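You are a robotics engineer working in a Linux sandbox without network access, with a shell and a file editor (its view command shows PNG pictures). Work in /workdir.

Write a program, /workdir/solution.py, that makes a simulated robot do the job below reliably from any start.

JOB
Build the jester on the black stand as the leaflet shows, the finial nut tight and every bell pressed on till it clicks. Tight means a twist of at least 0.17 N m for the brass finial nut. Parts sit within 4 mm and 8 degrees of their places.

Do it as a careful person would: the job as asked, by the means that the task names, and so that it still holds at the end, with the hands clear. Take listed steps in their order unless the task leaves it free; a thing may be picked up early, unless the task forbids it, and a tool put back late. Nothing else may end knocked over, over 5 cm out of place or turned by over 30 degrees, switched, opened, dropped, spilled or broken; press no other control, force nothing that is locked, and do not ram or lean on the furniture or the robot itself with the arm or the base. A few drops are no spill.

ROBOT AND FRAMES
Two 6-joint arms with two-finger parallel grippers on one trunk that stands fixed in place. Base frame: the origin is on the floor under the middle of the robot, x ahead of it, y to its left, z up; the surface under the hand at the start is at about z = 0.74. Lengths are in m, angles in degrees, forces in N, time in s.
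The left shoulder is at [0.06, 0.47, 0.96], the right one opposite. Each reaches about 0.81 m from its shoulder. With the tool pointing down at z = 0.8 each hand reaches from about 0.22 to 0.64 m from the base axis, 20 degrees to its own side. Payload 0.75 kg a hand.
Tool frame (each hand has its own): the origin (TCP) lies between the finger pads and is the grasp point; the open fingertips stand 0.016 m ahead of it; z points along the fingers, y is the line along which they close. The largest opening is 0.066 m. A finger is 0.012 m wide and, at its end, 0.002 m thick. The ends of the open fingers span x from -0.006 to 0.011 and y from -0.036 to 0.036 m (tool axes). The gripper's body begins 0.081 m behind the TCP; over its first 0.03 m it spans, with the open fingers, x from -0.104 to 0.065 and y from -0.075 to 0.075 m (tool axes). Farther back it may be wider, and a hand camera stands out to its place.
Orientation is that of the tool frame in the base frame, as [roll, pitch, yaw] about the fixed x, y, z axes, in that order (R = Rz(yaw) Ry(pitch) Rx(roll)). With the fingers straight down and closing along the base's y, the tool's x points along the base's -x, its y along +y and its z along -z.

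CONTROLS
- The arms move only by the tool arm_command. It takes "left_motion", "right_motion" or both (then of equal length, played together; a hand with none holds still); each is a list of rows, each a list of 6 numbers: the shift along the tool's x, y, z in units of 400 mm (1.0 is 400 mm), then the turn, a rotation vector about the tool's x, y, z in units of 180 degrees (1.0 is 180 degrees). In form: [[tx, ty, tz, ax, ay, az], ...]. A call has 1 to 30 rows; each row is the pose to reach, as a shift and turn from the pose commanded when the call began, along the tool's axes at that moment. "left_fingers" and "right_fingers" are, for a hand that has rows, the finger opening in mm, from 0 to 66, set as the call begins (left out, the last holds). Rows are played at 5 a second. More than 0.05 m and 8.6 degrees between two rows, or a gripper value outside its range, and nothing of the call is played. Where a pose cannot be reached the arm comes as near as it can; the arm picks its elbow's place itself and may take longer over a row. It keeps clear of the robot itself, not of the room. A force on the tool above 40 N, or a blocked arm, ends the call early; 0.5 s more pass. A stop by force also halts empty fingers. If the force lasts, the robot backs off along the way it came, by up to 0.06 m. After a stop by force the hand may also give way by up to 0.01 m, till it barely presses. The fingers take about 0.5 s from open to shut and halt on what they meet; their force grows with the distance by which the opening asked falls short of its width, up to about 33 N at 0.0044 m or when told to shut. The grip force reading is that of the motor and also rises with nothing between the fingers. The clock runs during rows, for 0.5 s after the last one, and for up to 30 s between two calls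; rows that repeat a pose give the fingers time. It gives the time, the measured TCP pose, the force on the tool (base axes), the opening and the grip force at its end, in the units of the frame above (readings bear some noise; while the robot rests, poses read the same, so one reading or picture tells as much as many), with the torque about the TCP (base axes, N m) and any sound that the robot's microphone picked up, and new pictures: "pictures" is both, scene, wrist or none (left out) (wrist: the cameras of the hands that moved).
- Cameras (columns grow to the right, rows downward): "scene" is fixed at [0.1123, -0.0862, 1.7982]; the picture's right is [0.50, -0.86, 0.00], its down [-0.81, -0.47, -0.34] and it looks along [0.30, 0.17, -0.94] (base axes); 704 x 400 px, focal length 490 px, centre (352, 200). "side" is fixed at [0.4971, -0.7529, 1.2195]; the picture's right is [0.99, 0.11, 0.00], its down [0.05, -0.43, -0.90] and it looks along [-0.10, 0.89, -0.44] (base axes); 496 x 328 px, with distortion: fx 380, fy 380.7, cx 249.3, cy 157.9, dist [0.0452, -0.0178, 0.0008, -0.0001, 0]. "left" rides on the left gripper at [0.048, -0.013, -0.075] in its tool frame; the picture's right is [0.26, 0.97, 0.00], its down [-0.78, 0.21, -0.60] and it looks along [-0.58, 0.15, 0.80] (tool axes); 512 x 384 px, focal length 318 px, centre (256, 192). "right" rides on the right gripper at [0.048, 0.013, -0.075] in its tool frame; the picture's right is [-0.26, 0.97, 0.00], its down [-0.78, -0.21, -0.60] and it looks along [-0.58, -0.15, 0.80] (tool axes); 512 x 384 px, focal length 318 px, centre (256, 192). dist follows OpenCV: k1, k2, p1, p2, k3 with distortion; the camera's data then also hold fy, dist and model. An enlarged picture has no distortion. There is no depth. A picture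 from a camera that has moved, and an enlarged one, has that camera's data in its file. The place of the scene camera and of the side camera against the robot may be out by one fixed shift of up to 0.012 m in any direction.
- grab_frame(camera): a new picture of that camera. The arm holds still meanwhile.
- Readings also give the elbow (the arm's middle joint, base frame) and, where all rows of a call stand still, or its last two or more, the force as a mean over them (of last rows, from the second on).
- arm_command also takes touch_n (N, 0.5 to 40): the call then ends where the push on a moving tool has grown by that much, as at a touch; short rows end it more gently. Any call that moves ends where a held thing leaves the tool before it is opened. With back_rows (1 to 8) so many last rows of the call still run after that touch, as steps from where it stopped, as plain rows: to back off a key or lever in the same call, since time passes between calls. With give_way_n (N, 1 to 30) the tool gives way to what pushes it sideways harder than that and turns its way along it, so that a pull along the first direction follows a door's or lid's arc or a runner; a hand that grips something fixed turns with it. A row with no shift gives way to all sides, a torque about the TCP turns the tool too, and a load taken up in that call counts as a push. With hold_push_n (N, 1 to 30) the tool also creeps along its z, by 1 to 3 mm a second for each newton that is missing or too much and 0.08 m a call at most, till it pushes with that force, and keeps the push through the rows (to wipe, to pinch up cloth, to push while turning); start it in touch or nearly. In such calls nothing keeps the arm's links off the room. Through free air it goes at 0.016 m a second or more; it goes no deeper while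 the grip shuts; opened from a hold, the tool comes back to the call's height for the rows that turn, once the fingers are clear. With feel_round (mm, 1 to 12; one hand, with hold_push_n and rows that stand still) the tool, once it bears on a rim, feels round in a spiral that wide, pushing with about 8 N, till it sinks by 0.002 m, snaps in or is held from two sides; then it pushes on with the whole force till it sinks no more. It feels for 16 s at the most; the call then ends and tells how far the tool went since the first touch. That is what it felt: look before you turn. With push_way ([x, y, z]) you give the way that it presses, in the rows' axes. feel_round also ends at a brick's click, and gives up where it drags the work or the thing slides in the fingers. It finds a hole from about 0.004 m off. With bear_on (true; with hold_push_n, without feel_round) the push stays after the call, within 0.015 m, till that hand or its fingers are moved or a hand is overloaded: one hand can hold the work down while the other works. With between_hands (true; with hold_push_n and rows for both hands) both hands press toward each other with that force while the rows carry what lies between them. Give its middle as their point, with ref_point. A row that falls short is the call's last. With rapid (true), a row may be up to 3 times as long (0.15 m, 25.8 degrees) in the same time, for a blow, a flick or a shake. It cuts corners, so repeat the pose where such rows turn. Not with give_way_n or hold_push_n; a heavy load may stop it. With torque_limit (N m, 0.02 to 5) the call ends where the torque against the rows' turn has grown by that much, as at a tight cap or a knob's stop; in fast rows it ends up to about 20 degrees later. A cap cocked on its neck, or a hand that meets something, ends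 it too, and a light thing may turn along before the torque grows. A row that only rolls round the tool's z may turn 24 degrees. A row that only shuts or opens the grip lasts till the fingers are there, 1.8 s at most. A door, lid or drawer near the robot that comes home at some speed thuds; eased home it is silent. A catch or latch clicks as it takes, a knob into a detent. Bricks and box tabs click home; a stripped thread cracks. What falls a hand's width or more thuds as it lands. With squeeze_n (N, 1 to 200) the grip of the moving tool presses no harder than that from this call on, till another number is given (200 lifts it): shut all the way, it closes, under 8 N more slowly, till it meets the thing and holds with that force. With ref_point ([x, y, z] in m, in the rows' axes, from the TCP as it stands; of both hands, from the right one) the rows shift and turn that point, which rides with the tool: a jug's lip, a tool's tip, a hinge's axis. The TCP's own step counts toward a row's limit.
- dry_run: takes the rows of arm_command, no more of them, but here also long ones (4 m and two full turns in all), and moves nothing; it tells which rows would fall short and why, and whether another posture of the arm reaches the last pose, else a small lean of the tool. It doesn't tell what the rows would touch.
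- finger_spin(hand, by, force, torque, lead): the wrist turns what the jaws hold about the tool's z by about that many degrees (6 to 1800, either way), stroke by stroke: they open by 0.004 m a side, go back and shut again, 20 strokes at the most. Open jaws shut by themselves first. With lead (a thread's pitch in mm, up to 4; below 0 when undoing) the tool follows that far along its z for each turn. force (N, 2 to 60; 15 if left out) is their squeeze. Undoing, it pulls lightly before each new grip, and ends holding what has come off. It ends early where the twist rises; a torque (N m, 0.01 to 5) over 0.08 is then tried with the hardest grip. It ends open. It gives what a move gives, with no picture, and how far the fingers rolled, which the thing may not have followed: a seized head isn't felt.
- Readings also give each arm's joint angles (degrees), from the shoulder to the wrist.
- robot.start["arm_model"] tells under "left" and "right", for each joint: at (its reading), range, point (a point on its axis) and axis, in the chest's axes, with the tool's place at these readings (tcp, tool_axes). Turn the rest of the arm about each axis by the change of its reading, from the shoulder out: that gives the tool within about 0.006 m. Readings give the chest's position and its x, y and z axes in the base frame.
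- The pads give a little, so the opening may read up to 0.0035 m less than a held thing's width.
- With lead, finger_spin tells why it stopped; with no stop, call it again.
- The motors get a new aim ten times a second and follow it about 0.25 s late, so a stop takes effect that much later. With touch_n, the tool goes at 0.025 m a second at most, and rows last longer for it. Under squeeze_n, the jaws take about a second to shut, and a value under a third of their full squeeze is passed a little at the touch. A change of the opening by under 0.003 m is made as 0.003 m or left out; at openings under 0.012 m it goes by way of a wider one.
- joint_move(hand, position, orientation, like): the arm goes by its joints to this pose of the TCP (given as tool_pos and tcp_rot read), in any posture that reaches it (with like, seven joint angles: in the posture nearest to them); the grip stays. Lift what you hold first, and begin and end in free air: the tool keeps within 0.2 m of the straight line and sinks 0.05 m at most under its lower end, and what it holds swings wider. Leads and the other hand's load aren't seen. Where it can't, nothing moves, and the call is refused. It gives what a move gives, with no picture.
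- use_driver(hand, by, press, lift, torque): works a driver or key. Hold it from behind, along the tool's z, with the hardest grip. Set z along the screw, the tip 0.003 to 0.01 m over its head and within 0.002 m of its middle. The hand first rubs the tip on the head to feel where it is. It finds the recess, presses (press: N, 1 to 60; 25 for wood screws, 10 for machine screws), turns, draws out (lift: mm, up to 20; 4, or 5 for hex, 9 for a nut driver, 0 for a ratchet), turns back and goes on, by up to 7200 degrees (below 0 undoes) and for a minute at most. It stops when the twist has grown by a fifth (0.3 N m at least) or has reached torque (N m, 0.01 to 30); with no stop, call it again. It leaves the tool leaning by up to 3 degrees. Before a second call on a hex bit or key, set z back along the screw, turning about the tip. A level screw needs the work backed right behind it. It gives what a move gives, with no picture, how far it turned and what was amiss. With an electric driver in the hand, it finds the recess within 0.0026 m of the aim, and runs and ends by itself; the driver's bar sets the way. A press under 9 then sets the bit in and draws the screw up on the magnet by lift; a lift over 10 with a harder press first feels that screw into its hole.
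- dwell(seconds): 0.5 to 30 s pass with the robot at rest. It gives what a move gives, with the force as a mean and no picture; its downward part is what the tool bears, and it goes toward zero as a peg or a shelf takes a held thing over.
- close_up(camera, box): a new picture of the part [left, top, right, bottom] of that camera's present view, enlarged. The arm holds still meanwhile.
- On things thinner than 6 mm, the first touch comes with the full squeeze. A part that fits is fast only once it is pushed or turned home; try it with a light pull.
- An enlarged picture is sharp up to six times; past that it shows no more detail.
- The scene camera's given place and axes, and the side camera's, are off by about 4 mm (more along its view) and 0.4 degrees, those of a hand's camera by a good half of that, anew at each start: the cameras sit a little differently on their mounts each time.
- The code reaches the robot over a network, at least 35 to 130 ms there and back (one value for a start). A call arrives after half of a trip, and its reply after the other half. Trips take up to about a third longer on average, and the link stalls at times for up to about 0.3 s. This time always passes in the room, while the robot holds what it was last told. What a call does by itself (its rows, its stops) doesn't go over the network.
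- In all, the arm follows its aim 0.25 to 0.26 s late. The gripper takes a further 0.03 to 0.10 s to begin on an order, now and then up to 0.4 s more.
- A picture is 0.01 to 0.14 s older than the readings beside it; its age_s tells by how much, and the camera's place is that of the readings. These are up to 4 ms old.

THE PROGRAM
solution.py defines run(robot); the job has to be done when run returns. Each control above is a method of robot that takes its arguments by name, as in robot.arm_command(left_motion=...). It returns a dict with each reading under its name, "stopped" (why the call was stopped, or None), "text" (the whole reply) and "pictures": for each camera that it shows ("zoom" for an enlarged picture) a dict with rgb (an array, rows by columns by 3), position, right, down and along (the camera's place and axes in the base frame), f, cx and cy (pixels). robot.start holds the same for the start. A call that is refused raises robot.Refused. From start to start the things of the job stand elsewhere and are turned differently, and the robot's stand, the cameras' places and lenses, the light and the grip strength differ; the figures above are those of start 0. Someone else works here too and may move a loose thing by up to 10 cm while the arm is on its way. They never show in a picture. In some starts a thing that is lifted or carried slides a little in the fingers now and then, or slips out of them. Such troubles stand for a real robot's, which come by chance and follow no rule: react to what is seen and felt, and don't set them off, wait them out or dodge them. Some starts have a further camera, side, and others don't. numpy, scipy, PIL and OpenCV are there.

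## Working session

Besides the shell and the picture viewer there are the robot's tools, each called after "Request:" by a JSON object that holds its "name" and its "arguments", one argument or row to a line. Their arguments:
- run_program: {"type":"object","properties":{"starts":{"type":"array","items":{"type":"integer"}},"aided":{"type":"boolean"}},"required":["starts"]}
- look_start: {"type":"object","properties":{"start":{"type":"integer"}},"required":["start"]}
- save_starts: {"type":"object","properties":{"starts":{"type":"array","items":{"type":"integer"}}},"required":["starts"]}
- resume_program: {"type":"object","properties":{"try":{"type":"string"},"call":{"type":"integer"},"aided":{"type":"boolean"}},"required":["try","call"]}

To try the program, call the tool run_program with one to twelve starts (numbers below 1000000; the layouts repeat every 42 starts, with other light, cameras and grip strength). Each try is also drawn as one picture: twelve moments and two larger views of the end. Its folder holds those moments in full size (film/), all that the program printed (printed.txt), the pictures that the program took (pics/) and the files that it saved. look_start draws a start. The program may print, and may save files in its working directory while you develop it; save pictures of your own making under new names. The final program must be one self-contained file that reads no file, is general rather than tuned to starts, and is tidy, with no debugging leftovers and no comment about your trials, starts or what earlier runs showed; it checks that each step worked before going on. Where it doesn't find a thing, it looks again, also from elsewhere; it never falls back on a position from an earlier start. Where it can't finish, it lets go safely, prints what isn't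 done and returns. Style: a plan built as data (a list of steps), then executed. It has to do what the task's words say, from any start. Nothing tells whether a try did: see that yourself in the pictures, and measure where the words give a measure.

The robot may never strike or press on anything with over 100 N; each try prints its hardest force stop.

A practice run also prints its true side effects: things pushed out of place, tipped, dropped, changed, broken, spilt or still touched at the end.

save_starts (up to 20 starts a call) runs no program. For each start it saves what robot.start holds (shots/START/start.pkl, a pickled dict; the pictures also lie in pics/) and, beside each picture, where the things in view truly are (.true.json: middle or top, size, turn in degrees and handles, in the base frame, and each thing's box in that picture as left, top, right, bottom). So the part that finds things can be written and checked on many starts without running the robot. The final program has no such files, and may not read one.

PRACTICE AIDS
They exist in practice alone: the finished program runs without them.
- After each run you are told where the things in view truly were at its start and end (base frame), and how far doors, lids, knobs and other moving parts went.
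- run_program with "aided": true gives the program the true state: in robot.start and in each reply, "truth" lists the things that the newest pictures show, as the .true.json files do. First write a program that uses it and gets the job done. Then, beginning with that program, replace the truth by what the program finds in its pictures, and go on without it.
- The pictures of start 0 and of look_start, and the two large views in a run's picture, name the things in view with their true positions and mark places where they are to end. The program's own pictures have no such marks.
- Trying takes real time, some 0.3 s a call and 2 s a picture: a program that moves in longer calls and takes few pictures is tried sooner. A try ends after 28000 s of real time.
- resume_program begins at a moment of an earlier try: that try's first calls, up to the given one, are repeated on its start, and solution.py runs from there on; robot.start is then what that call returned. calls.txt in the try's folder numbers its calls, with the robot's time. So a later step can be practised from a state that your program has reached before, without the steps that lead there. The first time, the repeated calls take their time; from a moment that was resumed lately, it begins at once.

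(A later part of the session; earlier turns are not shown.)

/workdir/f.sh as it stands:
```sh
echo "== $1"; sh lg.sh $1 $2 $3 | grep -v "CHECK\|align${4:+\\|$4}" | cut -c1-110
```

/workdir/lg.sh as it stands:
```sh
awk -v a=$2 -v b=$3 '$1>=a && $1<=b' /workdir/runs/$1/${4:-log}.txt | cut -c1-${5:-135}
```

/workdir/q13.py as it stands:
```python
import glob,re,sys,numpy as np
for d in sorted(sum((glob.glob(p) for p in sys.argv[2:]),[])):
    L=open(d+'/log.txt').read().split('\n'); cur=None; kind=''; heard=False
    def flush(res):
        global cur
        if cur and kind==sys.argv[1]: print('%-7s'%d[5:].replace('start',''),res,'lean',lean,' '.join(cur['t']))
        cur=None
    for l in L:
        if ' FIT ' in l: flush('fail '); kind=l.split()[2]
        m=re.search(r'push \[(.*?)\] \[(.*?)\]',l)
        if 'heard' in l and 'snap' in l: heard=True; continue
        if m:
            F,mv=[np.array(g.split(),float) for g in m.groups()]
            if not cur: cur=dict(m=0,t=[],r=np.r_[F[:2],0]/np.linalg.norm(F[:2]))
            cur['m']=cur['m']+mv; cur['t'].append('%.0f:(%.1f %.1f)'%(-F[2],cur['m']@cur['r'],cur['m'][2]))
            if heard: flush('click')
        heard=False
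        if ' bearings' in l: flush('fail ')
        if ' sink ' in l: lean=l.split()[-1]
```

```bash
cd /workdir && cat exp/inj.py; grep -A7 " regrip" runs/039*/log.txt | grep -v "align\|CHECK" | cut -c10-120; python3 q12.py 'runs/039*' | tail; python3 q12.py 'runs/03[78]*' | tail
```

```text
_N=int((re.findall(r'_start(\d+)',os.getcwd())+[-1])[0]); _print0(os.getcwd(),_N); _cnt={}
_INJ=_N in (45,46,47,49,53,54)
_fo2=fit_one
def fit_one(B,place,host):
    k=place.kind.name.split()[-1]+place.kind.name[0]*(place.kind in BELLS); _cnt[k]=_cnt.get(k,0)+1
    if _INJ and (k,_cnt[k]) in (('ruff',1),('bells',2),('nut',1),('horn',3),('bellg',2)):
        S=B.those(STAND)[0]; p=S.pose; d=B.dice.normal(size=2); d=np.r_[d/norm(d)*(.03+.05*B.dice.random()),0]; y=B.dice.uniform(-70,70)*(k!='ruff')
        B.move(S,shift(d)@p@turn(Z,y*DEG)); arm=B.nearest_arm(origin(p)); true=[(sh,p@inverse(S.pose)@po) for sh,po in [t.body for t in B.things if t.host or t is S]]
        _ri=Room.__init__
        def ri(s,b,a,bodies=None,*x): _ri(s,b,a,(bodies or b.bodies(a.held)+b.other(a).bodies())+true,*x)
        Room.__init__=ri; t0=time.process_time()
        try: find_stand(B,arm)
        except Setback as e: print('INJ setback',e)
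        finally: Room.__init__=_ri
        print('INJ stand',k,_v(d/MM),'%.0f'%y,'error',_v(gap(p,S.pose)/U6),'cpu %.0f'%(time.process_time()-t0)); B.move(S,p)
    _fo2(B,place,host)
for _s in PLAN: _s.action=globals()[_s.action.__name__]
_ph=press_home; _pb=press_bell
def press_home(g,attempt):
    k='bell'+g.thing.kind.name[0]; n=_cnt[k]
    if _INJ and n==1 and not attempt: print('INJ loose bell is_fast',is_fast(g)); return False
    if _INJ and n==2 and not attempt:
        g.take_bearings()
        if g.height<3*MM and norm(g.miss[:2])<1.3*MM: print('INJ regrip'); regrip(g)
    return _ph(g,attempt)
def press_bell(g,h):
    _pb(g,h)
    if _INJ and _cnt['bell'+g.thing.kind.name[0]]==4 and g.arm.clicked: g.arm.heard=''; print('INJ deaf')
start2/log.txt: 439   regrip
start2/log.txt- 443     push [-0.0 -0.7 -7.0] [-1.3 0.8 -1.4] F [8.3 -5.5 -0.1]
start2/log.txt- 444     push [-0.0 -0.9 -10.0] [-0.9 -0.1 -1.1] F [10.5 -5.7 2.3]
start2/log.txt- 445    grip1 0.28 [-0.2 -0.3 -5.6 -5.4 10.2 -4.3] w 17.4 #81
start2/log.txt- 446     push [-0.0 -1.2 -13.0] [-0.0 0.0 -0.4] F [9.5 -5.6 4.7]
start2/log.txt- 447    grip1 0.28 [-0.4 -0.2 0.3 1.0 -1.0 -0.3] w 17.4 #82
start2/log.txt- 448     push [-0.0 -1.5 -16.0] [0.7 0.1 -0.1] F [8.1 -3.8 8.2]
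start2/log.txt- 449    grip1 0.27 [-0.3 -0.1 0.2 0.5 -0.3 -0.1] w 17.4 #83

start2/log.txt: 457   regrip
start2/log.txt- 461     push [-0.0 -0.6 -7.0] [0.0 0.0 -1.4] F [-1.5 1.8 8.7]
start2/log.txt- 462     push [-0.1 -0.9 -10.0] [0.5 -0.8 -1.4] F [-0.2 2.2 12.7]
start2/log.txt- 463    grip1 0.41 [-2.3 0.1 -1.8 -2.7 8.0 -5.1] w 17.1 #90
start2/log.txt- 465    grip1 0.39 [-0.4 0.0 0.2 -0.1 -1.7 -0.2] w 17.1 #91
start2/log.txt- 467    grip2 0.43 [-0.1 0.0 0.1 0.1 -0.4 0.7] w 17.1 #92

start2/log.txt: 467   regrip
start2/log.txt- 471     push [-0.1 -0.7 -7.0] [-0.3 -0.3 -0.5] F [-0.7 0.9 8.2]
start2/log.txt- 472     push [-0.1 -0.9 -10.0] [-0.7 -0.3 -1.4] F [-0.7 1.6 12.1]
start2/log.txt- 473    grip1 0.42 [-2.5 0.2 -0.8 -1.3 8.1 -7.6] w 17.4 #95
start2/log.txt- 474   is_fast
start2/log.txt- 476    grip1 0.41 [-0.1 0.0 -0.3 -0.6 -1.3 0.4] w 17.1 #96
start2/log.txt- 478    grip2 0.42 [-0.0 0.0 0.1 0.2 0.0 0.8] w 17.1 #97

start2/log.txt: 492   regrip
start2/log.txt- 496     push [-0.0 -0.6 -7.0] [-0.7 -0.1 -1.7] F [-2.7 1.9 7.8]
start2/log.txt- 497     push [-0.1 -0.9 -10.0] [0.6 -0.8 -1.1] F [1.5 1.3 12.0]
start2/log.txt- 498    grip1 0.30 [-1.3 -0.2 -3.7 -0.4 11.1 -2.0] w 17.4 #108
start2/log.txt- 499     push [-0.1 -0.9 -13.0] [-0.3 0.2 -1.2] F [0.8 2.1 14.9]
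start2/log.txt- 500    grip1 0.38 [-1.5 0.2 1.3 -0.1 -3.3 -1.4] w 17.4 #109
start2/log.txt- 502    grip1 0.42 [-0.6 0.1 0.5 -0.6 -2.1 -0.6] w 17.4 #110

start2/log.txt: 504   regrip
start2/log.txt- 508     push [-0.0 -0.7 -7.0] [-0.6 -0.1 -1.5] F [-4.3 3.4 8.9]
start2/log.txt- 509     push [-0.1 -1.0 -10.0] [0.6 -0.6 -1.5] F [1.5 2.7 14.1]
start2/log.txt- 510    grip1 0.31 [-2.0 -0.0 -2.9 -1.5 11.3 -7.3] w 17.4 #114
start2/log.txt- 510   is_fast
start2/log.txt- 512    grip1 0.36 [-0.8 0.1 0.8 0.4 -2.1 1.5] w 17.4 #115
start2/log.txt- 514    grip2 0.43 [-0.5 0.2 0.5 -0.1 -3.7 1.8] w 17.4 #116

start2/log.txt: 529   regrip
start2/log.txt- 533     push [-0.1 -0.8 -7.0] [-0.4 -0.4 -1.1] F [-1.0 1.2 6.8]
start2/log.txt- 534     push [-0.1 -1.2 -10.0] [-0.1 -0.5 -1.1] F [1.5 1.8 11.4]
start2/log.txt- 535    grip1 0.46 [-1.6 0.1 0.2 -1.9 3.4 -4.7] w 17.1 #127
start2/log.txt- 536     push [-0.1 -1.3 -13.0] [-0.0 -0.4 -2.0] F [4.3 0.8 15.8]
start2/log.txt- 537    grip1 0.46 [-0.3 0.1 -0.0 -0.8 1.5 -0.0] w 17.1 #128
start2/log.txt- 538     push [-0.1 -1.3 -16.0] [-0.4 0.3 -0.6] F [3.2 1.0 17.3]
start2/log.txt- 539    grip1 0.45 [-0.1 0.0 0.0 -0.3 -0.6 0.1] w 17.1 #129

start43/log.txt:1583   regrip
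start43/log.txt-1587     push [-2.9 -0.6 -7.0] [-0.6 -1.3 -3.0] F [-1.6 -3.6 7.8]
start43/log.txt-1588     push [-3.6 -0.8 -10.0] [1.6 -0.3 -1.4] F [11.1 7.0 17.7]
start43/log.txt-1589    grip1 0.53 [-1.3 0.1 -6.5 6.0 0.3 5.6] w 15.3 #249
start43/log.txt-1590    >> 1590 heard: snap
start43/log.txt-1590     push [-5.4 -1.2 -13.0] [-1.8 0.0 -0.6] F [-3.4 -7.9 13.9]
start43/log.txt-1594 FIT gold bell t 3066 real 3162

start45/log.txt: 287 INJ regrip
start45/log.txt: 287   regrip
start45/log.txt- 291    grip1 0.43 [-1.9 -0.0 -2.6 -5.4 -4.0 1.3] w 17.4 #54
start45/log.txt- 293    grip2 0.46 [-0.2 -0.0 0.5 0.5 0.3 0.7] w 17.4 #55
start45/log.txt- 293    take_bearings ruff 0.37 [-0.5 -0.9 -0.8 -0.0 -0.0 1.9] #56
start45/log.txt- 293    take_bearings ruff 0.45 [-1.0 -0.7 1.3 -3.2 0.7 1.4] #57
start45/log.txt- 293    bearings [0.6 0.1 1.9] slip 6 vantages 1
start45/log.txt: 293   regrip
start45/log.txt- 297     push [-0.6 -0.3 -7.0] [-0.4 1.4 -1.6] F [7.5 -5.1 2.3]
start45/log.txt- 298     push [-0.9 -0.4 -10.0] [-0.4 0.7 0.5] F [5.2 -3.5 1.5]
start45/log.txt- 299    grip1 0.43 [-0.8 0.1 -2.8 -2.1 -1.2 0.7] w 17.4 #58
start45/log.txt- 300     push [-1.1 -0.5 -13.0] [0.3 -0.0 -0.8] F [10.2 -5.7 6.1]
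start45/log.txt- 301    grip1 0.43 [-0.3 0.0 0.3 0.4 0.0 0.1] w 17.4 #59
start45/log.txt- 302     push [-1.4 -0.6 -16.0] [0.0 0.3 -0.3] F [8.9 -5.3 6.8]
start45/log.txt- 303    grip1 0.42 [-0.1 0.0 0.1 0.4 0.6 -0.1] w 17.2 #60

start45/log.txt: 343   regrip
start45/log.txt- 347     push [-0.6 -0.3 -7.0] [-0.9 1.3 -0.7] F [7.1 -4.5 1.2]
start45/log.txt- 348     push [-0.9 -0.4 -10.0] [-0.1 0.2 -0.8] F [10.9 -6.7 4.0]
start45/log.txt- 349    grip1 0.42 [-1.3 0.0 -2.4 1.9 -2.0 0.1] w 17.2 #85
start45/log.txt- 350     push [-1.1 -0.6 -13.0] [-0.2 0.5 0.4] F [7.0 -3.8 2.8]
start45/log.txt- 351    grip1 0.42 [-0.1 -0.0 0.1 0.3 -0.6 0.1] w 17.2 #86
start45/log.txt- 352     push [-1.4 -0.7 -16.0] [-0.0 0.0 -0.6] F [12.0 -6.7 8.9]
start45/log.txt- 353    grip1 0.42 [-0.3 0.0 0.3 0.1 -0.4 0.0] w 17.2 #87

start45/log.txt: 361   regrip
start45/log.txt- 365     push [-0.7 -0.3 -7.0] [-0.5 0.2 -0.4] F [4.8 -3.9 0.1]
start45/log.txt- 366     push [-1.0 -0.5 -10.0] [-1.2 0.8 -1.2] F [7.6 -4.5 2.5]
start45/log.txt- 367    grip1 0.33 [0.5 0.0 -4.6 -3.4 12.2 -3.2] w 17.2 #94
start45/log.txt- 368     push [-0.9 -0.5 -13.0] [0.1 0.2 -0.9] F [9.6 -6.3 7.6]
start45/log.txt- 369    grip1 0.33 [0.4 0.1 -0.2 -0.6 1.6 1.2] w 17.2 #95
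start45/log.txt- 370     push [-1.4 -0.7 -16.0] [-1.2 2.0 0.4] F [-0.2 0.6 5.0]
start45/log.txt- 371    grip1 0.32 [0.1 0.1 -0.0 -0.3 0.3 0.3] w 17.2 #96

start45/log.txt: 527   regrip
start45/log.txt- 531     push [0.3 -0.6 -7.0] [-0.9 0.4 -0.7] F [8.2 -8.4 0.2]
start45/log.txt- 532     push [0.4 -0.9 -10.0] [-0.3 0.1 -0.4] F [7.9 -8.6 2.0]
start45/log.txt- 533    grip1 0.50 [-1.0 -0.0 -0.9 -1.6 3.2 -3.8] w 17.2 #144
start45/log.txt- 534     push [0.5 -1.1 -13.0] [-0.2 0.0 -0.5] F [9.8 -10.3 2.7]
start45/log.txt- 535    grip1 0.51 [-0.0 -0.0 -0.1 -0.4 -1.3 -1.0] w 17.2 #145
start45/log.txt- 536     push [0.7 -1.4 -16.0] [-0.3 -0.1 -0.5] F [10.6 -9.9 5.3]
start45/log.txt- 537    grip1 0.50 [-0.1 -0.0 0.1 0.2 -0.6 -0.2] w 17.2 #146

start45/log.txt:1685 INJ regrip
start45/log.txt:1685   regrip
start45/log.txt-1689    grip1 0.57 [-0.2 0.1 -0.1 0.0 2.1 0.3] w 15.4 #349
start45/log.txt-1691    grip2 0.55 [-0.1 -0.0 -0.0 0.2 -0.8 0.3] w 15.4 #350
start45/log.txt-1691    take_bearings green horn 0.30 [-1.0 -0.2 -0.3 0.0 -0.0 -1.0] #351
start45/log.txt-1691    take_bearings green horn 0.33 [-0.5 -0.3 -0.1 -0.4 -1.2 0.2] #352
start45/log.txt-1691    bearings [0.1 0.0 1.4] slip 1 vantages 1

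start46/log.txt: 292 INJ regrip
start46/log.txt: 292   regrip
start46/log.txt- 296    grip1 0.49 [1.1 0.0 0.3 -0.0 -0.3 -0.8] w 17.0 #54
start46/log.txt- 298    grip2 0.50 [0.1 -0.0 -0.3 0.2 -0.0 -0.1] w 17.0 #55
start46/log.txt- 298    take_bearings ruff 0.38 [0.3 -0.4 -0.7 -0.0 -0.0 -0.6] #56
start46/log.txt- 298    take_bearings ruff 0.39 [0.6 -0.4 -0.5 -0.3 -0.2 -0.4] #57
start46/log.txt- 298    bearings [-0.1 0.4 1.3] slip 0 vantages 1

start46/log.txt:1645 INJ regrip
start46/log.txt:1645   regrip
start46/log.txt-1649    grip1 0.56 [1.8 0.3 -4.8 -8.1 0.7 17.0] w 14.7 #354
start46/log.txt-1651    grip2 0.57 [0.3 -0.0 -0.5 0.6 0.3 -0.3] w 14.7 #355
start46/log.txt-1651    take_bearings green horn 0.21 [0.2 -1.6 -1.0 -0.0 -0.0 -1.3] #356
start46/log.txt-1651    take_bearings green horn 0.37 [-1.4 -0.1 -0.5 1.4 -0.9 -2.0] #357
start46/log.txt-1651    bearings [-0.8 -0.0 1.6] slip 10 vantages 1
start46/log.txt:1651   regrip
start46/log.txt-1655     push [-2.9 0.9 -7.0] [-2.3 1.2 0.0] F [2.5 0.9 2.1]
start46/log.txt-1656     push [-0.8 0.2 -10.0] [2.5 -2.5 -3.3] F [10.6 7.7 8.5]
start46/log.txt-1657    grip1 0.54 [1.8 0.1 0.1 -0.6 -0.6 11.9] w 15.2 #358
start46/log.txt-1658     push [-5.4 1.6 -13.0] [-2.3 0.1 1.2] F [6.5 -0.3 9.0]
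start46/log.txt-1659    grip1 0.56 [0.3 -0.1 -0.5 0.8 0.3 0.0] w 15.2 #359
start46/log.txt-1660     push [-3.6 1.1 -16.0] [0.9 -2.2 -0.7] F [13.2 5.7 14.3]
start46/log.txt-1661    grip1 0.56 [0.1 0.0 -0.2 0.2 -0.2 0.0] w 15.2 #360

start47/log.txt: 290   regrip
start47/log.txt- 294     push [-0.0 1.1 -7.0] [-5.5 -2.0 -10.6] F [-6.4 -9.2 3.2]
start47/log.txt- 295     push [-0.0 1.6 -10.0] [3.1 5.5 0.7] F [2.1 1.6 15.4]
start47/log.txt- 296    grip1 0.23 [1.6 0.4 -13.3 9.0 -128.6 1.9] w 0.0 #72
start47/log.txt- 296   is_fast
start47/log.txt- 298    grip1 0.21 [-0.0 -0.0 -0.0 0.0 -0.0 -0.0] w 0.0 #73
start47/log.txt- 298 Setback: the silver bell is not made out in the fingers

start47/log.txt: 485   regrip
start47/log.txt- 489     push [0.1 -0.8 -7.0] [-0.2 0.0 0.0] F [4.4 -2.9 0.1]
start47/log.txt- 490     push [0.1 -1.1 -10.0] [-0.8 0.5 -1.1] F [8.3 -4.8 2.6]
start47/log.txt- 491    grip1 0.56 [-0.4 0.0 1.2 -2.9 -1.8 -0.8] w 17.2 #129
start47/log.txt- 492     push [0.1 -1.5 -13.0] [-0.5 0.0 -0.8] F [9.1 -5.2 5.7]
start47/log.txt- 493    grip1 0.57 [-0.1 -0.1 0.3 1.1 0.2 0.0] w 17.2 #130
start47/log.txt- 494     push [0.1 -1.8 -16.0] [-0.2 0.2 -0.6] F [9.3 -5.1 7.8]
start47/log.txt- 495    grip1 0.58 [0.0 -0.0 -0.0 0.5 -0.3 0.0] w 17.2 #131

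start49/log.txt: 251 INJ regrip
start49/log.txt: 251   regrip
start49/log.txt- 255    grip1 0.42 [-1.3 0.2 -2.3 -0.3 -1.2 -1.6] w 17.4 #51
start49/log.txt- 257    grip2 0.45 [-0.1 0.1 0.1 -0.7 -0.3 -0.3] w 17.4 #52
start49/log.txt- 257    take_bearings ruff 0.57 [-1.2 -0.1 1.7 -0.0 0.0 2.4] #53
start49/log.txt- 257    take_bearings ruff 0.58 [-1.3 -0.1 1.6 -0.1 0.2 2.4] #54
start49/log.txt- 257    bearings [0.0 0.9 3.2] slip 2 vantages 1

start49/log.txt: 428   regrip
start49/log.txt- 432     push [0.8 -0.0 -7.0] [-0.9 0.7 -1.6] F [7.1 -8.1 1.1]
start49/log.txt- 433     push [1.1 -0.0 -10.0] [0.3 0.6 -0.8] F [6.8 -8.9 3.9]
start49/log.txt- 434    grip1 0.58 [-0.5 0.2 1.4 -1.7 -0.8 -10.5] w 17.4 #100
start49/log.txt- 435     push [1.5 -0.0 -13.0] [-0.1 0.5 -0.7] F [7.1 -8.9 5.7]
start49/log.txt- 436    grip1 0.59 [-0.1 0.0 0.3 0.1 -0.0 0.1] w 17.4 #101
start49/log.txt- 437     push [1.8 -0.0 -16.0] [0.2 0.2 -0.7] F [7.5 -8.8 7.9]
start49/log.txt- 438    grip1 0.56 [0.1 -0.0 -0.2 -0.1 0.3 -0.1] w 17.4 #102

start49/log.txt:1550 INJ regrip
start49/log.txt:1550   regrip
start49/log.txt-1554    grip1 0.56 [-2.0 -0.1 -2.0 -1.2 5.2 -0.1] w 15.2 #313
start49/log.txt-1556    grip2 0.52 [-0.9 0.0 1.1 0.6 -2.5 0.5] w 15.2 #314
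start49/log.txt-1556    take_bearings green horn 0.34 [-0.1 0.4 -0.2 -0.0 -0.0 0.3] #315
start49/log.txt-1556    take_bearings green horn 0.35 [-0.0 0.2 -0.1 -0.1 0.0 0.5] #316
start49/log.txt-1556    bearings [-0.3 -0.0 1.4] slip 3 vantages 1
start49/log.txt:1556   regrip
start49/log.txt-1560     push [-2.5 -1.7 -7.0] [-0.9 -0.0 -0.1] F [10.8 -5.8 5.6]
start49/log.txt-1561     push [-3.2 -2.2 -10.0] [-0.7 0.9 0.0] F [12.1 -4.5 8.0]
start49/log.txt-1562    grip1 0.43 [0.4 0.2 3.9 -1.0 -6.6 -0.1] w 15.2 #317
start49/log.txt-1563     push [-3.8 -2.6 -13.0] [-0.7 0.9 -0.4] F [12.2 -4.2 11.0]
start49/log.txt-1564    grip1 0.53 [0.4 -0.0 -0.2 0.9 9.9 -0.5] w 15.2 #318
start49/log.txt-1565     push [-4.5 -3.0 -16.0] [-0.6 1.3 -0.5] F [12.6 -2.7 12.9]
start49/log.txt-1566    grip1 0.56 [0.2 -0.1 -0.4 0.1 -0.4 0.1] w 15.2 #319

start53/log.txt: 274 INJ regrip
start53/log.txt: 274   regrip
start53/log.txt- 278    grip1 0.45 [-1.6 -0.0 -2.7 0.4 0.6 0.5] w 17.4 #54
start53/log.txt- 280    grip2 0.44 [-0.0 0.0 0.0 0.0 -0.3 0.1] w 17.4 #55
start53/log.txt- 280    take_bearings ruff 0.43 [-0.0 0.5 0.4 0.0 -0.0 0.3] #56
start53/log.txt- 280    take_bearings ruff 0.43 [-0.1 0.5 0.5 0.1 0.1 0.3] #57
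start53/log.txt- 280    bearings [0.4 0.3 1.4] slip 0 vantages 1
start53/log.txt: 280   regrip
start53/log.txt- 284     push [0.0 0.9 -7.0] [-1.8 0.9 0.0] F [-5.6 6.0 0.1]
start53/log.txt- 285     push [0.0 1.1 -10.0] [0.1 -0.4 -1.5] F [9.7 -13.0 4.7]
start53/log.txt- 286    grip1 0.44 [-1.2 0.0 -0.1 -1.1 1.0 2.0] w 17.4 #58
start53/log.txt- 287     push [0.0 1.6 -13.0] [-1.9 0.4 2.2] F [-8.9 9.4 0.8]
start53/log.txt- 288    grip1 0.47 [-0.1 -0.1 -0.0 0.3 -0.6 0.5] w 17.4 #59
start53/log.txt- 289     push [0.0 1.8 -16.0] [0.7 -0.2 -3.2] F [7.8 -12.6 9.0]
start53/log.txt- 290    grip1 0.47 [0.0 0.1 -0.1 -0.4 -0.3 0.0] w 17.4 #60

start53/log.txt: 486   regrip
start53/log.txt- 490     push [1.2 -0.1 -7.0] [0.3 0.8 -0.4] F [4.2 -5.8 -0.3]
start53/log.txt- 491     push [1.7 -0.1 -10.0] [0.3 1.3 -2.1] F [4.2 -6.8 3.0]
start53/log.txt- 492    grip1 0.14 [0.0 -0.0 -0.0 0.0 0.0 0.0] w 0.0 #130
start53/log.txt- 492 Setback: the silver bell is not made out in the fingers
start53/log.txt- 492   free_hands
start53/log.txt- 498 FIT silver bell t 840 real 975

start53/log.txt:1923 INJ regrip
start53/log.txt:1923   regrip
start53/log.txt-1927    grip1 0.47 [-0.6 -0.1 -0.5 5.4 10.8 3.9] w 15.3 #389
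start53/log.txt-1929    grip2 0.47 [-0.6 0.0 0.3 -0.7 -5.7 -0.6] w 15.3 #390
start53/log.txt-1929    take_bearings red horn 0.62 [0.5 0.2 -0.1 -0.0 0.0 0.1] #391
start53/log.txt-1929    take_bearings red horn 0.62 [0.8 0.1 -0.1 0.0 -0.1 0.4] #392
start53/log.txt-1929    bearings [-1.0 0.6 1.2] slip 5 vantages 1

start53/log.txt:2061   regrip
start53/log.txt-2065     push [1.6 -2.6 -7.0] [0.5 -0.4 -0.5] F [-6.3 6.9 6.2]
start53/log.txt-2066     push [2.2 -3.5 -10.0] [0.0 -0.1 -0.0] F [-7.5 8.4 9.4]
start53/log.txt-2067    grip1 0.52 [0.1 -0.2 0.7 2.2 1.6 7.0] w 15.3 #426
start53/log.txt-2068     push [2.9 -4.6 -13.0] [0.1 -0.1 -0.0] F [-7.4 8.6 12.4]
start53/log.txt-2069    grip1 0.53 [-0.2 0.1 0.5 0.1 0.8 0.2] w 15.3 #427
start53/log.txt-2070     push [3.6 -5.7 -16.0] [0.6 -0.8 0.1] F [-1.3 4.4 19.7]
start53/log.txt-2071    grip1 0.52 [-0.1 0.0 0.1 0.1 0.3 0.0] w 15.3 #428

start53/log.txt:2081   regrip
start53/log.txt-2085     push [1.7 -2.5 -7.0] [-0.1 0.0 -0.1] F [5.4 -4.6 2.5]
start53/log.txt-2086     push [2.5 -3.6 -10.0] [-0.3 0.1 -0.4] F [5.7 -4.1 7.5]
start53/log.txt-2087    grip1 0.52 [-1.2 -0.1 0.4 0.7 2.0 6.7] w 15.3 #436
start53/log.txt-2088     push [3.2 -4.7 -13.0] [-0.2 -0.0 0.0] F [4.9 -2.8 10.5]
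start53/log.txt-2089    grip1 0.54 [-0.1 0.0 0.1 0.0 -0.4 0.0] w 15.3 #437
start53/log.txt-2090     push [3.9 -5.8 -16.0] [-0.0 0.3 -0.0] F [3.8 -1.1 13.2]
start53/log.txt-2091    grip1 0.53 [-0.0 0.0 0.0 0.0 0.1 0.0] w 15.3 #438

start54/log.txt: 281 INJ regrip
start54/log.txt: 281   regrip
start54/log.txt- 285    grip1 0.46 [-0.3 0.0 -0.3 -0.1 0.4 1.8] w 17.4 #54
start54/log.txt- 287    grip2 0.49 [0.1 0.1 -0.1 0.1 -0.3 -0.4] w 17.4 #55
start54/log.txt- 287    take_bearings ruff 0.56 [-0.5 0.2 0.1 0.0 0.0 1.4] #56
start54/log.txt- 287    take_bearings ruff 0.55 [-0.6 0.3 0.1 0.1 0.0 1.4] #57
start54/log.txt- 287    bearings [-0.1 0.5 1.4] slip 1 vantages 1

start54/log.txt:1735 INJ regrip
start54/log.txt:1735   regrip
start54/log.txt-1739    grip1 0.54 [-0.1 -0.3 -5.2 0.7 -2.5 1.3] w 15.4 #339
start54/log.txt-1741    take_bearings green horn 0.36 [0.0 0.9 0.4 0.0 -0.0 -0.3] #340
start54/log.txt-1741    take_bearings green horn 0.44 [-0.1 1.9 0.5 1.9 0.2 1.1] #341
start54/log.txt-1741    bearings [-1.3 0.4 2.0] slip 3 vantages 1
start54/log.txt-1741   is_fast
start54/log.txt-1743    grip1 0.50 [-0.2 0.0 0.3 0.1 0.0 0.3] w 15.4 #342

start54/log.txt:1760   regrip
start54/log.txt-1764     push [-2.5 -1.7 -7.0] [-1.3 0.2 -0.2] F [13.3 -7.1 6.7]
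start54/log.txt-1765     push [-2.8 -2.0 -10.0] [-0.8 1.5 -0.3] F [14.0 -6.9 9.7]
start54/log.txt-1766    grip1 0.55 [1.3 0.0 1.8 2.3 -0.3 0.4] w 15.4 #352
start54/log.txt-1767     push [-4.0 -2.7 -13.0] [-1.0 -0.0 0.4] F [14.4 -5.7 13.4]
start54/log.txt-1768    grip1 0.57 [0.3 -0.0 -0.7 -0.9 -0.4 0.3] w 15.4 #353
start54/log.txt-1769     push [-3.1 -2.2 -16.0] [-0.0 1.4 -0.8] F [14.1 -5.1 15.2]
start54/log.txt-1770    grip1 0.56 [0.1 -0.0 -0.1 0.1 0.0 0.1] w 15.4 #354
039_53 618 silver [0.2 0.1 0.2] slip 3  [-3.1 4.9 -2.6] lean 15 last 17.0 fail tool [-0.5, -1.2, -16.2] grip [-0.4, 0.0, -0.8, 1.7, 2.4, -3.9]
039_53 633 silver [0.1 0.0 0.1] slip 8  [-3.1 4.9 -2.6] lean 15 last 20.0 fail tool [0.1, -0.1, -17.1] grip [0.3, -0.4, -2.6, 1.6, -1.0, -1.5]
039_53 2065 gold [-0.4 0.3 -0.2] slip 7  [-0.7 -0.9 1.1] lean 11 last 20.0 fail tool [-0.6, 1.4, -11.4] grip [1.1, 0.0, -6.9, 2.0, -2.5, 7.5]
039_53 2085 gold [0.5 -0.2 0.5] slip 2  [-0.7 -0.9 1.1] lean 11 last 23.0 fail tool [-1.3, -0.6, -1.2] grip [-1.3, 0.0, -0.2, 0.5, 3.5, 7.1]
039_54 288 silver [-0.1 0.5 1.4] slip 1  [-0.4 -0.5 0.5] lean 23 last 17.0 fail tool [-5.1, -0.6, -4.9] grip [-0.1, -0.1, -0.1, 0.7, -3.1, 1.7]
039_54 494 silver [0.2 -0.4 0.0] slip 4  [-0.4 0.8 -0.7] lean 9 last 20.0 fail tool [0.1, -1.7, -6.5] grip [0.0, 0.0, -0.5, 2.1, -2.3, 0.0]
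039_54 511 silver [0.1 -0.4 0.1] slip 6  [-0.4 0.8 -0.7] lean 9 last 23.0 fail tool [-0.1, -2.2, -8.1] grip [0.1, 0.0, -0.6, 2.0, -1.4, 0.8]
039_54 1764 gold [-0.2 -0.1 -0.1] slip 1  [1.1 -0.4 0.4] lean 11 last 17.0 fail tool [-2.5, 4.5, -1.2] grip [1.8, 0.0, 0.7, 1.3, -1.1, 0.9]
039_54 1875 gold [0.2 1.1 1.0] slip 4  [1.4 -0.6 1.5] lean 30 last 20.0 fail tool [-4.0, 6.8, -1.2] grip [-0.2, 0.0, -0.2, 1.4, 2.8, -0.3]
039_54 1892 gold [0.4 1.1 -0.1] slip 8  [1.4 -0.6 1.5] lean 30 last 25.0 fail tool [-2.1, 3.1, -5.3] grip [-1.7, -0.2, -5.3, -0.6, -5.4, -1.4]
038_3 1467 gold [0.2 0.6 0.8] slip 1  [1.0 0.0 1.1] lean 23 last 19.0 click tool [-1.5, -0.9, -21.7] grip [-0.4, -0.1, -6.1, -1.3, 3.9, -3.3]
038_43 1546 gold [-0.1 0.1 1.4] slip 1  [0.3 0.2 1.8] lean 37 last 17.0 fail tool [-5.9, -5.3, -0.7] grip [-1.8, 0.1, -1.6, 0.3, -1.4, 1.0]
038_43 1657 gold [-0.3 -0.4 1.1] slip 1  [0.5 -0.7 1.4] lean 46 last 16.0 fail tool [-6.4, -2.2, -14.9] grip [-2.8, -0.2, -5.7, 6.4, -5.3, 3.8]
038_43 1783 gold [-0.5 0.2 1.7] slip 1  [0.5 0.3 1.9] lean 37 last 17.0 fail tool [-7.3, -5.7, 2.9] grip [0.3, -0.4, -1.4, -0.4, -4.2, -1.1]
038_43 1882 gold [-0.5 -0.0 1.2] slip 1  [-0.9 0.1 1.5] lean 36 last 17.0 fail tool [-6.6, -5.5, -1.6] grip [-3.3, 0.3, -2.8, 2.1, -4.6, 3.5]
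038_44 189 silver [0.0 0.2 1.7] slip 1  [-0.5 0.8 0.4] lean 41 last 17.0 fail tool [-1.4, 1.7, -2.9] grip [-0.5, 0.0, 0.3, 0.0, 3.2, -2.2]
038_7 211 silver [0.5 0.0 0.9] slip 1  [0.6 0.5 0.0] lean 45 last 17.0 fail tool [-0.2, -2.5, -5.4] grip [-1.4, 0.0, -1.7, 1.0, -6.3, 2.5]
038_7 237 silver [0.5 0.0 1.4] slip 5  [1.0 -0.3 1.6] lean 41 last 20.0 fail tool [-1.9, -2.6, -8.0] grip [-3.5, 0.0, -2.5, 0.9, -7.7, 1.2]
038_7 325 silver [0.6 -0.1 2.2] slip 2  [0.9 0.2 2.3] lean 45 last 17.0 click tool [-2.4, -0.7, -10.2] grip [-1.2, 0.2, -6.0, -0.6, 2.4, -1.0]
038_7 400 silver [-0.3 -0.9 1.5] slip 3  [-0.2 -0.3 -0.9] lean 40 last 19.0 click tool [0.1, 0.4, -7.1] grip [-0.7, 0.0, 0.0, 1.7, -5.4, 0.5]
```

```bash
cd /workdir && python3 q13.py gold 'runs/039*'; python3 q13.py silver 'runs/039*' | grep fail
```

```text
039_43  click lean 34 7:(0.9 -3.0) 10:(-0.7 -4.4) 13:(1.1 -5.0)
039_43  click lean 38 7:(-1.0 -0.4) 10:(-1.6 -1.3) 13:(-0.0 -3.8) 16:(-0.1 -10.2)
039_43  fail  lean 15 7:(0.7 0.0) 10:(0.4 -0.2) 13:(0.7 -0.1) 16:(1.2 0.1) 19:(2.0 0.2) 17:(2.4 -0.2)
039_43  click lean 15 7:(-1.2 -0.9) 10:(-3.1 -3.1)
039_43  click lean 16 7:(-1.1 -1.8)
039_45  click lean 54 7:(-1.2 -1.0) 10:(-2.7 -1.7) 13:(-1.9 -1.9) 16:(-0.8 -8.2)
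039_45  fail  lean 25 7:(-2.3 -1.6) 10:(-3.0 -1.8) 13:(-4.0 -1.7) 16:(-4.3 -1.3) 19:(-5.0 -1.9) 17:(-5.8 -2.3)
039_45  fail  lean 25 7:(-0.5 -0.9) 10:(0.5 -1.5) 13:(-2.9 -3.3) 16:(-0.5 -7.2) 19:(-2.4 -19.8)
039_45  click lean 17 7:(-1.5 -0.7) 10:(-2.5 -1.1) 13:(-1.9 -0.9) 16:(-3.2 -1.1) 19:(-2.3 -1.9)
039_45  click lean 10 7:(-1.5 -0.9) 10:(-3.3 -2.5)
039_45  click lean 54 7:(0.7 -0.1) 10:(0.9 -0.2) 13:(1.4 -1.6) 16:(0.7 -2.8) 19:(1.6 -7.7)
039_46  fail  lean 12 7:(2.9 -0.5) 10:(1.3 -1.7) 13:(5.0 0.0) 16:(1.5 -2.4) 19:(6.5 -0.2) 17:(4.3 -1.8)
039_46  click lean 12 7:(0.2 -0.5) 10:(0.4 -0.5) 13:(1.7 -1.0)
039_46  click lean 7 7:(2.6 0.0) 10:(-0.6 -3.3) 13:(1.6 -2.1) 16:(0.1 -2.8) 19:(3.1 -1.8) 17:(-0.5 -4.6)
039_46  click lean 2 7:(0.3 -0.9) 10:(0.1 -1.2) 13:(-0.6 -2.0) 16:(-1.7 -3.3)
039_46  click lean 2 7:(-0.8 -1.3)
039_46  fail  lean 2 7:(0.2 0.3) 10:(0.7 0.1) 13:(0.9 0.2) 16:(0.7 -0.1) 19:(-1.0 -1.0) 22:(0.1 -0.6) 20:(-2.1 -1.6)
039_46  fail  lean 2 7:(-0.9 -1.4) 10:(-1.1 -1.7) 13:(-1.2 -1.8) 16:(-0.9 -2.0) 19:(-1.3 -2.4) 22:(-1.7 -2.7) 25:(-1.3 -2.8) 23:(-3.3 -4.2)
039_49  click lean 39 7:(-1.5 -2.2) 10:(-3.5 -4.3)
039_49  click lean 23 7:(0.7 -0.1) 10:(0.8 -0.1) 13:(0.9 -0.5) 16:(0.7 -1.0) 19:(0.8 -1.4) 17:(2.2 -2.5)
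039_49  click lean 7 7:(-1.8 -1.9) 10:(-1.5 -1.7) 13:(-1.9 -3.0) 16:(-2.1 -6.7)
039_49  fail  lean 18 7:(-0.4 -0.9) 10:(0.4 -1.8) 13:(0.3 -3.6) 16:(-0.9 -7.6) 19:(-0.9 -22.2)
039_50  click lean 38 7:(-0.0 -2.4)
039_50  click lean 24 7:(-0.4 0.0) 10:(-0.2 -0.2) 13:(-0.9 -1.4)
039_50  click lean 16 7:(-0.7 -0.5) 10:(-1.3 -1.6)
039_50  click lean 9 7:(0.3 -0.1) 10:(-0.5 -1.0) 13:(1.9 -12.1)
039_52  click lean 21 7:(0.8 -0.9) 10:(0.6 -1.2) 13:(1.0 -1.1) 16:(1.4 -2.5)
039_52  click lean 30 7:(-0.5 -0.7) 10:(-0.2 -1.7)
039_52  click lean 16 7:(-0.6 -0.6) 10:(-0.5 -0.6) 13:(-0.9 -1.8)
039_52  click lean 9 7:(-1.4 -1.3) 10:(-2.6 -2.1) 13:(-2.5 -2.9)
039_53  click lean 39 7:(-1.3 -1.9) 10:(-1.7 -2.0) 13:(-2.1 -3.7)
039_53  click lean 43 7:(0.2 -0.7) 10:(-0.8 -2.5)
039_53  click lean 15 7:(-1.2 -1.5) 10:(-2.0 -2.1) 13:(-3.2 -3.9)
039_53  click lean 11 7:(0.2 -0.5) 10:(0.5 -1.7) 13:(0.5 -3.6) 16:(0.2 -6.1)
039_53  fail  lean 11 7:(0.6 -0.5) 10:(0.7 -0.5) 13:(0.8 -0.5) 16:(1.8 -0.4) 19:(-0.4 -2.0) 22:(2.4 -7.6) 20:(-1.5 -11.4)
039_53  fail  lean 11 7:(-0.1 -0.1) 10:(-0.3 -0.5) 13:(-0.4 -0.5) 16:(-0.7 -0.5) 19:(-0.1 -0.3) 22:(-0.5 -0.4) 25:(-1.0 -0.7) 23:(-0.2 -1.2)
039_54  click lean 40 7:(-1.2 -1.2) 10:(-3.3 -2.7) 13:(-4.6 -3.7) 16:(-4.5 -6.7)
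039_54  fail  lean 11 7:(1.0 -0.2) 10:(0.8 -0.5) 13:(1.6 -0.1) 16:(0.8 -0.9) 19:(2.2 -0.1) 17:(-0.5 -1.2)
039_54  click lean 11 7:(0.8 -1.7) 10:(-2.0 -3.8) 13:(-1.7 -3.5) 16:(-2.3 -4.3)
039_54  click lean 30 7:(-1.7 -2.1) 10:(-2.7 -2.1) 13:(-3.5 -3.1)
039_54  fail  lean 30 7:(0.4 -0.7) 10:(0.7 -1.0) 13:(0.4 -1.1) 16:(0.1 -1.3) 19:(0.4 -1.2) 22:(0.5 -1.3) 20:(1.1 -1.2)
039_54  fail  lean 30 7:(-0.3 -0.7) 10:(-0.3 -0.7) 13:(-1.0 -1.1) 16:(-0.8 -0.9) 19:(-1.1 -1.2) 22:(-1.1 -1.7) 25:(0.3 -5.3)
039_54  click lean 26 7:(-0.2 -1.8)
039_2   fail  lean 36 7:(-0.4 -4.5) 10:(0.0 -6.5) 13:(-0.2 -7.3) 16:(-0.6 -7.7) 19:(-0.9 -8.5) 17:(-1.3 -11.0)
039_2   fail  lean 32 7:(-0.8 -1.4) 10:(-0.7 -2.5) 13:(-0.7 -2.9) 16:(-0.8 -3.0) 19:(-1.0 -2.3) 17:(-1.0 -2.2)
039_2   fail  lean 32 7:(0.0 -1.4) 10:(0.8 -2.8)
039_2   fail  lean 32 7:(0.3 -0.5) 10:(0.7 -1.9)
039_2   fail  lean 41 7:(0.1 -1.7) 10:(0.9 -2.8) 13:(0.7 -4.0)
039_2   fail  lean 41 7:(0.1 -1.5) 10:(0.7 -3.0)
039_44  fail  lean 41 7:(0.8 -0.7) 10:(0.9 -2.0) 13:(0.9 -2.4) 16:(1.2 -2.5) 19:(1.5 -2.6) 17:(1.7 -3.4)
039_45  fail  lean 18 7:(-0.3 -1.6) 10:(-0.2 -1.1) 13:(-0.5 -1.9) 16:(-0.6 -2.2) 19:(-0.7 -2.0) 17:(-0.8 -2.1)
039_45  fail  lean 18 7:(0.4 -2.5) 10:(0.5 -1.5) 13:(0.3 -3.5) 16:(0.1 -3.1) 19:(0.1 -3.6) 22:(0.1 -4.2) 20:(0.2 -3.8)
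039_45  fail  lean 20 7:(0.2 -0.7) 10:(0.2 -1.5) 13:(0.2 -1.1) 16:(0.2 -1.7) 19:(0.4 -1.4) 17:(0.4 -1.7)
039_45  fail  lean 20 7:(0.4 -0.4) 10:(1.2 -1.6) 13:(1.0 -2.5) 16:(1.3 -2.1) 19:(1.1 -2.9) 22:(1.1 -2.5) 20:(1.3 -3.0)
039_45  fail  lean 14 7:(-0.3 -0.6) 10:(-0.1 -1.5) 13:(-0.3 -2.5) 16:(-0.3 -4.2) 19:(-0.7 -7.5) 22:(-0.8 -11.4)
039_45  fail  lean 14 7:(-0.8 -0.7) 10:(-1.0 -1.1) 13:(-1.1 -1.6) 16:(-1.1 -2.1) 19:(-1.4 -2.5) 22:(-1.5 -2.7) 25:(-1.7 -3.0) 23:(-2.5 -3.4)
039_46  fail  lean 4 7:(0.8 -0.4) 10:(1.0 -2.3) 13:(0.9 -1.8) 16:(1.0 -1.9) 19:(1.2 -1.8) 17:(1.1 -2.2)
039_46  fail  lean 4 7:(1.0 -0.1) 10:(1.0 -1.7) 13:(1.0 -2.5) 16:(1.2 -2.7) 19:(1.0 -2.9) 22:(1.1 -3.8) 20:(0.9 -4.3)
039_46  fail  lean 4 7:(0.2 -0.7) 10:(0.3 -1.6) 13:(0.3 -1.5) 16:(0.2 -1.5) 19:(0.2 -2.5) 22:(0.2 -3.0) 25:(0.4 -3.6) 23:(-0.0 -3.8)
039_46  fail  lean 9 7:(-0.8 -1.5) 10:(-0.7 -4.5) 13:(-0.7 -5.6) 16:(-0.8 -6.4) 19:(-0.8 -6.8) 22:(-0.8 -7.2) 20:(-0.9 -7.6)
039_46  fail  lean 9 7:(-0.6 -1.5) 10:(-0.6 -5.6) 13:(-0.3 -6.8) 16:(-0.3 -7.1) 19:(-0.2 -7.4) 22:(-0.1 -7.3) 25:(-0.1 -8.5) 23:(-0.0 -8.9)
039_47  fail  lean 29 7:(-2.0 -10.6) 10:(3.5 -9.9)
039_47  fail  lean 31 7:(0.2 -0.7) 10:(0.3 -1.9) 13:(0.0 -2.4) 16:(-0.2 -3.0) 19:(0.2 -3.5) 17:(-0.2 -4.2)
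039_47  fail  lean 15 7:(-0.2 -2.2) 10:(-0.2 -5.2) 13:(0.2 -6.6) 16:(0.2 -7.6) 19:(0.2 -7.9) 22:(0.3 -8.6) 20:(0.1 -9.8)
039_47  fail  lean 15 7:(-0.0 0.0) 10:(-0.6 -1.1) 13:(-0.7 -1.9) 16:(-0.9 -2.5) 19:(-1.1 -3.2) 22:(-1.3 -3.4) 25:(-1.3 -3.6) 23:(-1.0 -3.5)
039_49  fail  lean 16 7:(-0.5 -3.3) 10:(-0.2 -5.4) 13:(-0.3 -6.3) 16:(-0.4 -6.7) 19:(-0.6 -7.0) 22:(-0.7 -7.7) 20:(-1.8 -11.5)
039_49  fail  lean 16 7:(-0.9 -1.6) 10:(-0.6 -2.4) 13:(-0.7 -3.1) 16:(-0.5 -3.8) 19:(-0.3 -4.1) 22:(-0.5 -4.3) 25:(-0.8 -5.1) 23:(-1.1 -5.5)
039_53  fail  lean 15 7:(0.9 0.0) 10:(0.5 -1.5) 13:(0.9 0.7) 16:(0.7 -2.5) 19:(0.7 -2.5) 17:(0.7 -2.8)
039_53  fail  lean 15 7:(0.5 -1.2) 10:(0.5 0.3) 13:(0.2 -2.0) 16:(0.4 -1.1) 19:(0.6 -2.6) 22:(0.6 -2.1) 20:(1.0 -2.2)
039_53  fail  lean 16 7:(-0.1 -2.6) 10:(0.2 -4.2) 13:(0.3 -4.8) 16:(0.3 -5.1) 19:(0.4 -5.9) 22:(0.5 -7.1) 20:(0.9 -8.5)
039_53  fail  lean 15 7:(0.2 -0.4) 10:(0.4 -2.5)
039_53  fail  lean 15 7:(0.1 -0.1) 10:(-0.2 -1.7) 13:(-0.7 -7.7) 16:(-0.6 -12.8) 19:(-0.5 -15.5) 17:(-0.4 -16.2)
039_53  fail  lean 15 7:(0.0 0.1) 10:(-0.0 -0.7) 13:(-0.3 -4.1) 16:(-0.7 -11.7) 19:(-0.5 -15.4) 22:(-0.1 -16.5) 20:(0.1 -17.1)
039_54  fail  lean 23 7:(0.0 -1.9) 10:(-0.2 -3.2) 13:(0.3 -3.9) 16:(0.0 -4.4) 19:(-0.3 -4.9) 17:(-0.6 -4.9)
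039_54  fail  lean 9 7:(-0.1 -2.2) 10:(0.1 -4.7) 13:(0.1 -5.7) 16:(0.1 -6.5) 19:(0.1 -6.9) 22:(0.1 -6.8) 20:(0.1 -6.5)
039_54  fail  lean 9 7:(-0.1 -3.0) 10:(-0.2 -6.9) 13:(0.1 -7.8) 16:(0.2 -8.3) 19:(0.3 -8.4) 22:(0.2 -8.4) 25:(-0.0 -8.3) 23:(-0.1 -8.1)
```

```bash
cd /workdir && sh f.sh 039_start45 1700 1800 | head -60; grep -n "push.*-1[0-9]\.[0-9]\] F" runs/039_start49/log.txt runs/039_start50/log.txt
```

```text
== 039_start45
1700    grip1 0.59 [0.0 -0.0 -0.1 0.1 -0.0 0.1] w 15.4 #356
1701     push [7.2 6.6 -17.0] [-0.7 -0.5 -0.4] F [2.8 2.0 14.8]
1702    grip1 0.57 [0.0 -0.0 -0.1 0.2 0.8 -0.3] w 15.4 #357
1704    grip1 0.58 [0.0 0.0 -0.1 -0.1 -0.1 -0.1] w 15.4 #358
1706    grip2 0.54 [-0.0 -0.0 -0.1 0.2 -0.6 0.2] w 15.4 #359
1706    take_bearings green horn 0.16 [-0.9 -0.6 -0.0 -0.0 -0.0 -0.5] #360
1706    take_bearings green horn 0.30 [0.0 0.2 0.4 1.2 -1.3 0.5] #361
1706    bearings [-0.4 -0.5 1.3] slip 2 vantages 1
1707     push [1.3 2.7 -7.0] [-0.2 -0.5 -0.9] F [1.2 1.5 10.2]
1708     push [1.9 3.8 -10.0] [1.4 0.5 -0.6] F [2.5 2.6 16.9]
1709    grip1 0.61 [0.0 0.0 -0.3 -2.8 3.4 -3.2] w 15.4 #362
1710     push [2.1 4.2 -13.0] [-2.4 -2.6 -1.8] F [-4.6 -8.5 12.2]
1711    grip1 0.58 [0.0 -0.0 -0.2 0.3 -0.9 0.4] w 15.4 #363
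1712     push [3.0 6.1 -16.0] [2.1 1.6 -3.9] F [1.8 1.0 20.5]
1713    grip1 0.61 [-0.4 0.0 -4.1 -0.6 3.7 -0.8] w 15.4 #364
1714     push [3.6 7.2 -19.0] [-3.1 -0.6 -12.6] F [1.1 0.6 15.9]
1715    grip1 0.29 [1.9 -0.5 -13.3 4.8 21.4 -1.2] w 11.8 #365
1715   is_fast
1717    grip1 0.42 [-6.7 -1.7 -4.0 4.3 -17.4 1.7] w 11.8 #366
1719    take_bearings green horn 0.35 [0.4 1.1 1.4 -0.0 0.0 -0.6] #368
1719    take_bearings green horn 0.36 [-0.3 -0.0 0.7 -1.1 -0.0 0.0] #369
1719    bearings [0.5 -1.5 7.0] slip 14 vantages 1
1723    grip1 0.50 [-5.0 -1.0 2.3 3.5 -5.5 -4.6] w 11.8 #370
1725    grip2 0.57 [-3.6 3.6 1.1 -9.9 -7.7 1.8] w 11.8 #371
1725    take_bearings green horn 0.34 [-0.6 0.3 0.2 -0.0 0.0 -0.6] #372
1725    take_bearings green horn 0.37 [-0.5 -1.0 -0.5 -1.4 -0.7 0.4] #373
1725    bearings [2.5 4.1 16.6] slip 2 vantages 1
1732     press 6 [-3.2 1.6 13.4] F [-5.8 -4.5 20.4]
1733     press 11 [-3.9 -0.5 11.9] F [-2.2 1.1 31.3]
1733    sink [-3.7 1.8 13.7] -> [-3.9 -0.5 11.9] False F [-2.2 1.1 31.3] lean 26
1737    grip1 0.67 [-0.4 -0.1 0.3 -0.1 -0.7 -1.5] w 11.8 #374
1739    grip2 0.61 [-0.1 -0.0 0.1 -0.0 -0.2 -0.3] w 11.8 #375
1739    take_bearings green horn 0.11 [-1.0 -1.8 0.7 -0.0 0.0 -0.7] #376
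1739    take_bearings green horn 0.15 [2.9 0.3 0.5 -1.0 0.4 -0.5] #377
1739    bearings [-6.6 0.6 14.3] slip 3 vantages 1
1746     press 6 [-1.8 -0.2 15.1] F [-1.6 -0.7 24.6]
1747     press 11 [-1.9 -1.0 15.0] F [0.9 3.7 28.6]
1747    sink [-2.2 -0.1 15.2] -> [-1.9 -1.0 15.0] False F [0.9 3.7 28.6] lean 26
1751    grip1 0.66 [-0.0 -0.0 0.0 -0.1 0.1 -0.2] w 11.8 #378
1753    grip2 0.62 [0.7 0.1 0.1 -0.6 3.7 0.2] w 11.8 #379
1753    take_bearings green horn 0.11 [-0.3 -0.4 0.3 -0.0 0.0 0.0] #380
1753    take_bearings green horn 0.15 [1.5 -0.6 0.8 0.1 -1.3 -0.7] #381
1753    bearings [-3.1 -1.6 14.5] slip 2 vantages 1
1760     press 6 [-2.0 2.6 12.4] F [-3.1 -0.3 25.0]
1761     press 11 [-2.1 1.9 12.0] F [0.8 7.0 30.5]
1761    sink [-2.3 2.9 12.4] -> [-2.1 1.9 12.0] False F [0.8 7.0 30.5] lean 30
1765    grip1 0.66 [-0.1 -0.0 0.3 -0.2 0.1 -0.0] w 11.8 #382
1767    grip2 0.60 [-0.1 -0.0 0.0 0.1 -0.2 0.2] w 11.8 #383
1767    take_bearings green horn 0.09 [0.7 -1.3 -0.1 -0.0 0.0 0.6] #384
1767    take_bearings green horn 0.10 [4.1 0.1 1.8 0.6 -1.8 -0.5] #385
1767 Setback: the green horn has moved
1767   free_hands
1772    grip1 0.63 [0.0 0.0 -0.1 -0.1 -0.0 -0.1] w 11.8 #386
1772   set_down
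1784 FIT gold bell t 3220 real 3579
1793    follow_rack rack 0.70 [0.6 0.1 0.0 0.0 0.0 -0.1] #387
1793    inspect gold bell 0.54 [437.0 -260.4 760.2] moved 0.8 tilt 0 #388
runs/039_start49/log.txt:683:1697     push [4.9 -6.7 -19.0] [-1.1 -0.8 -14.6] F [3.4 -1.9 11.3]
runs/039_start50/log.txt:557:1712     push [5.4 1.2 -13.0] [2.5 -0.3 -11.1] F [-0.7 4.5 16.1]
```

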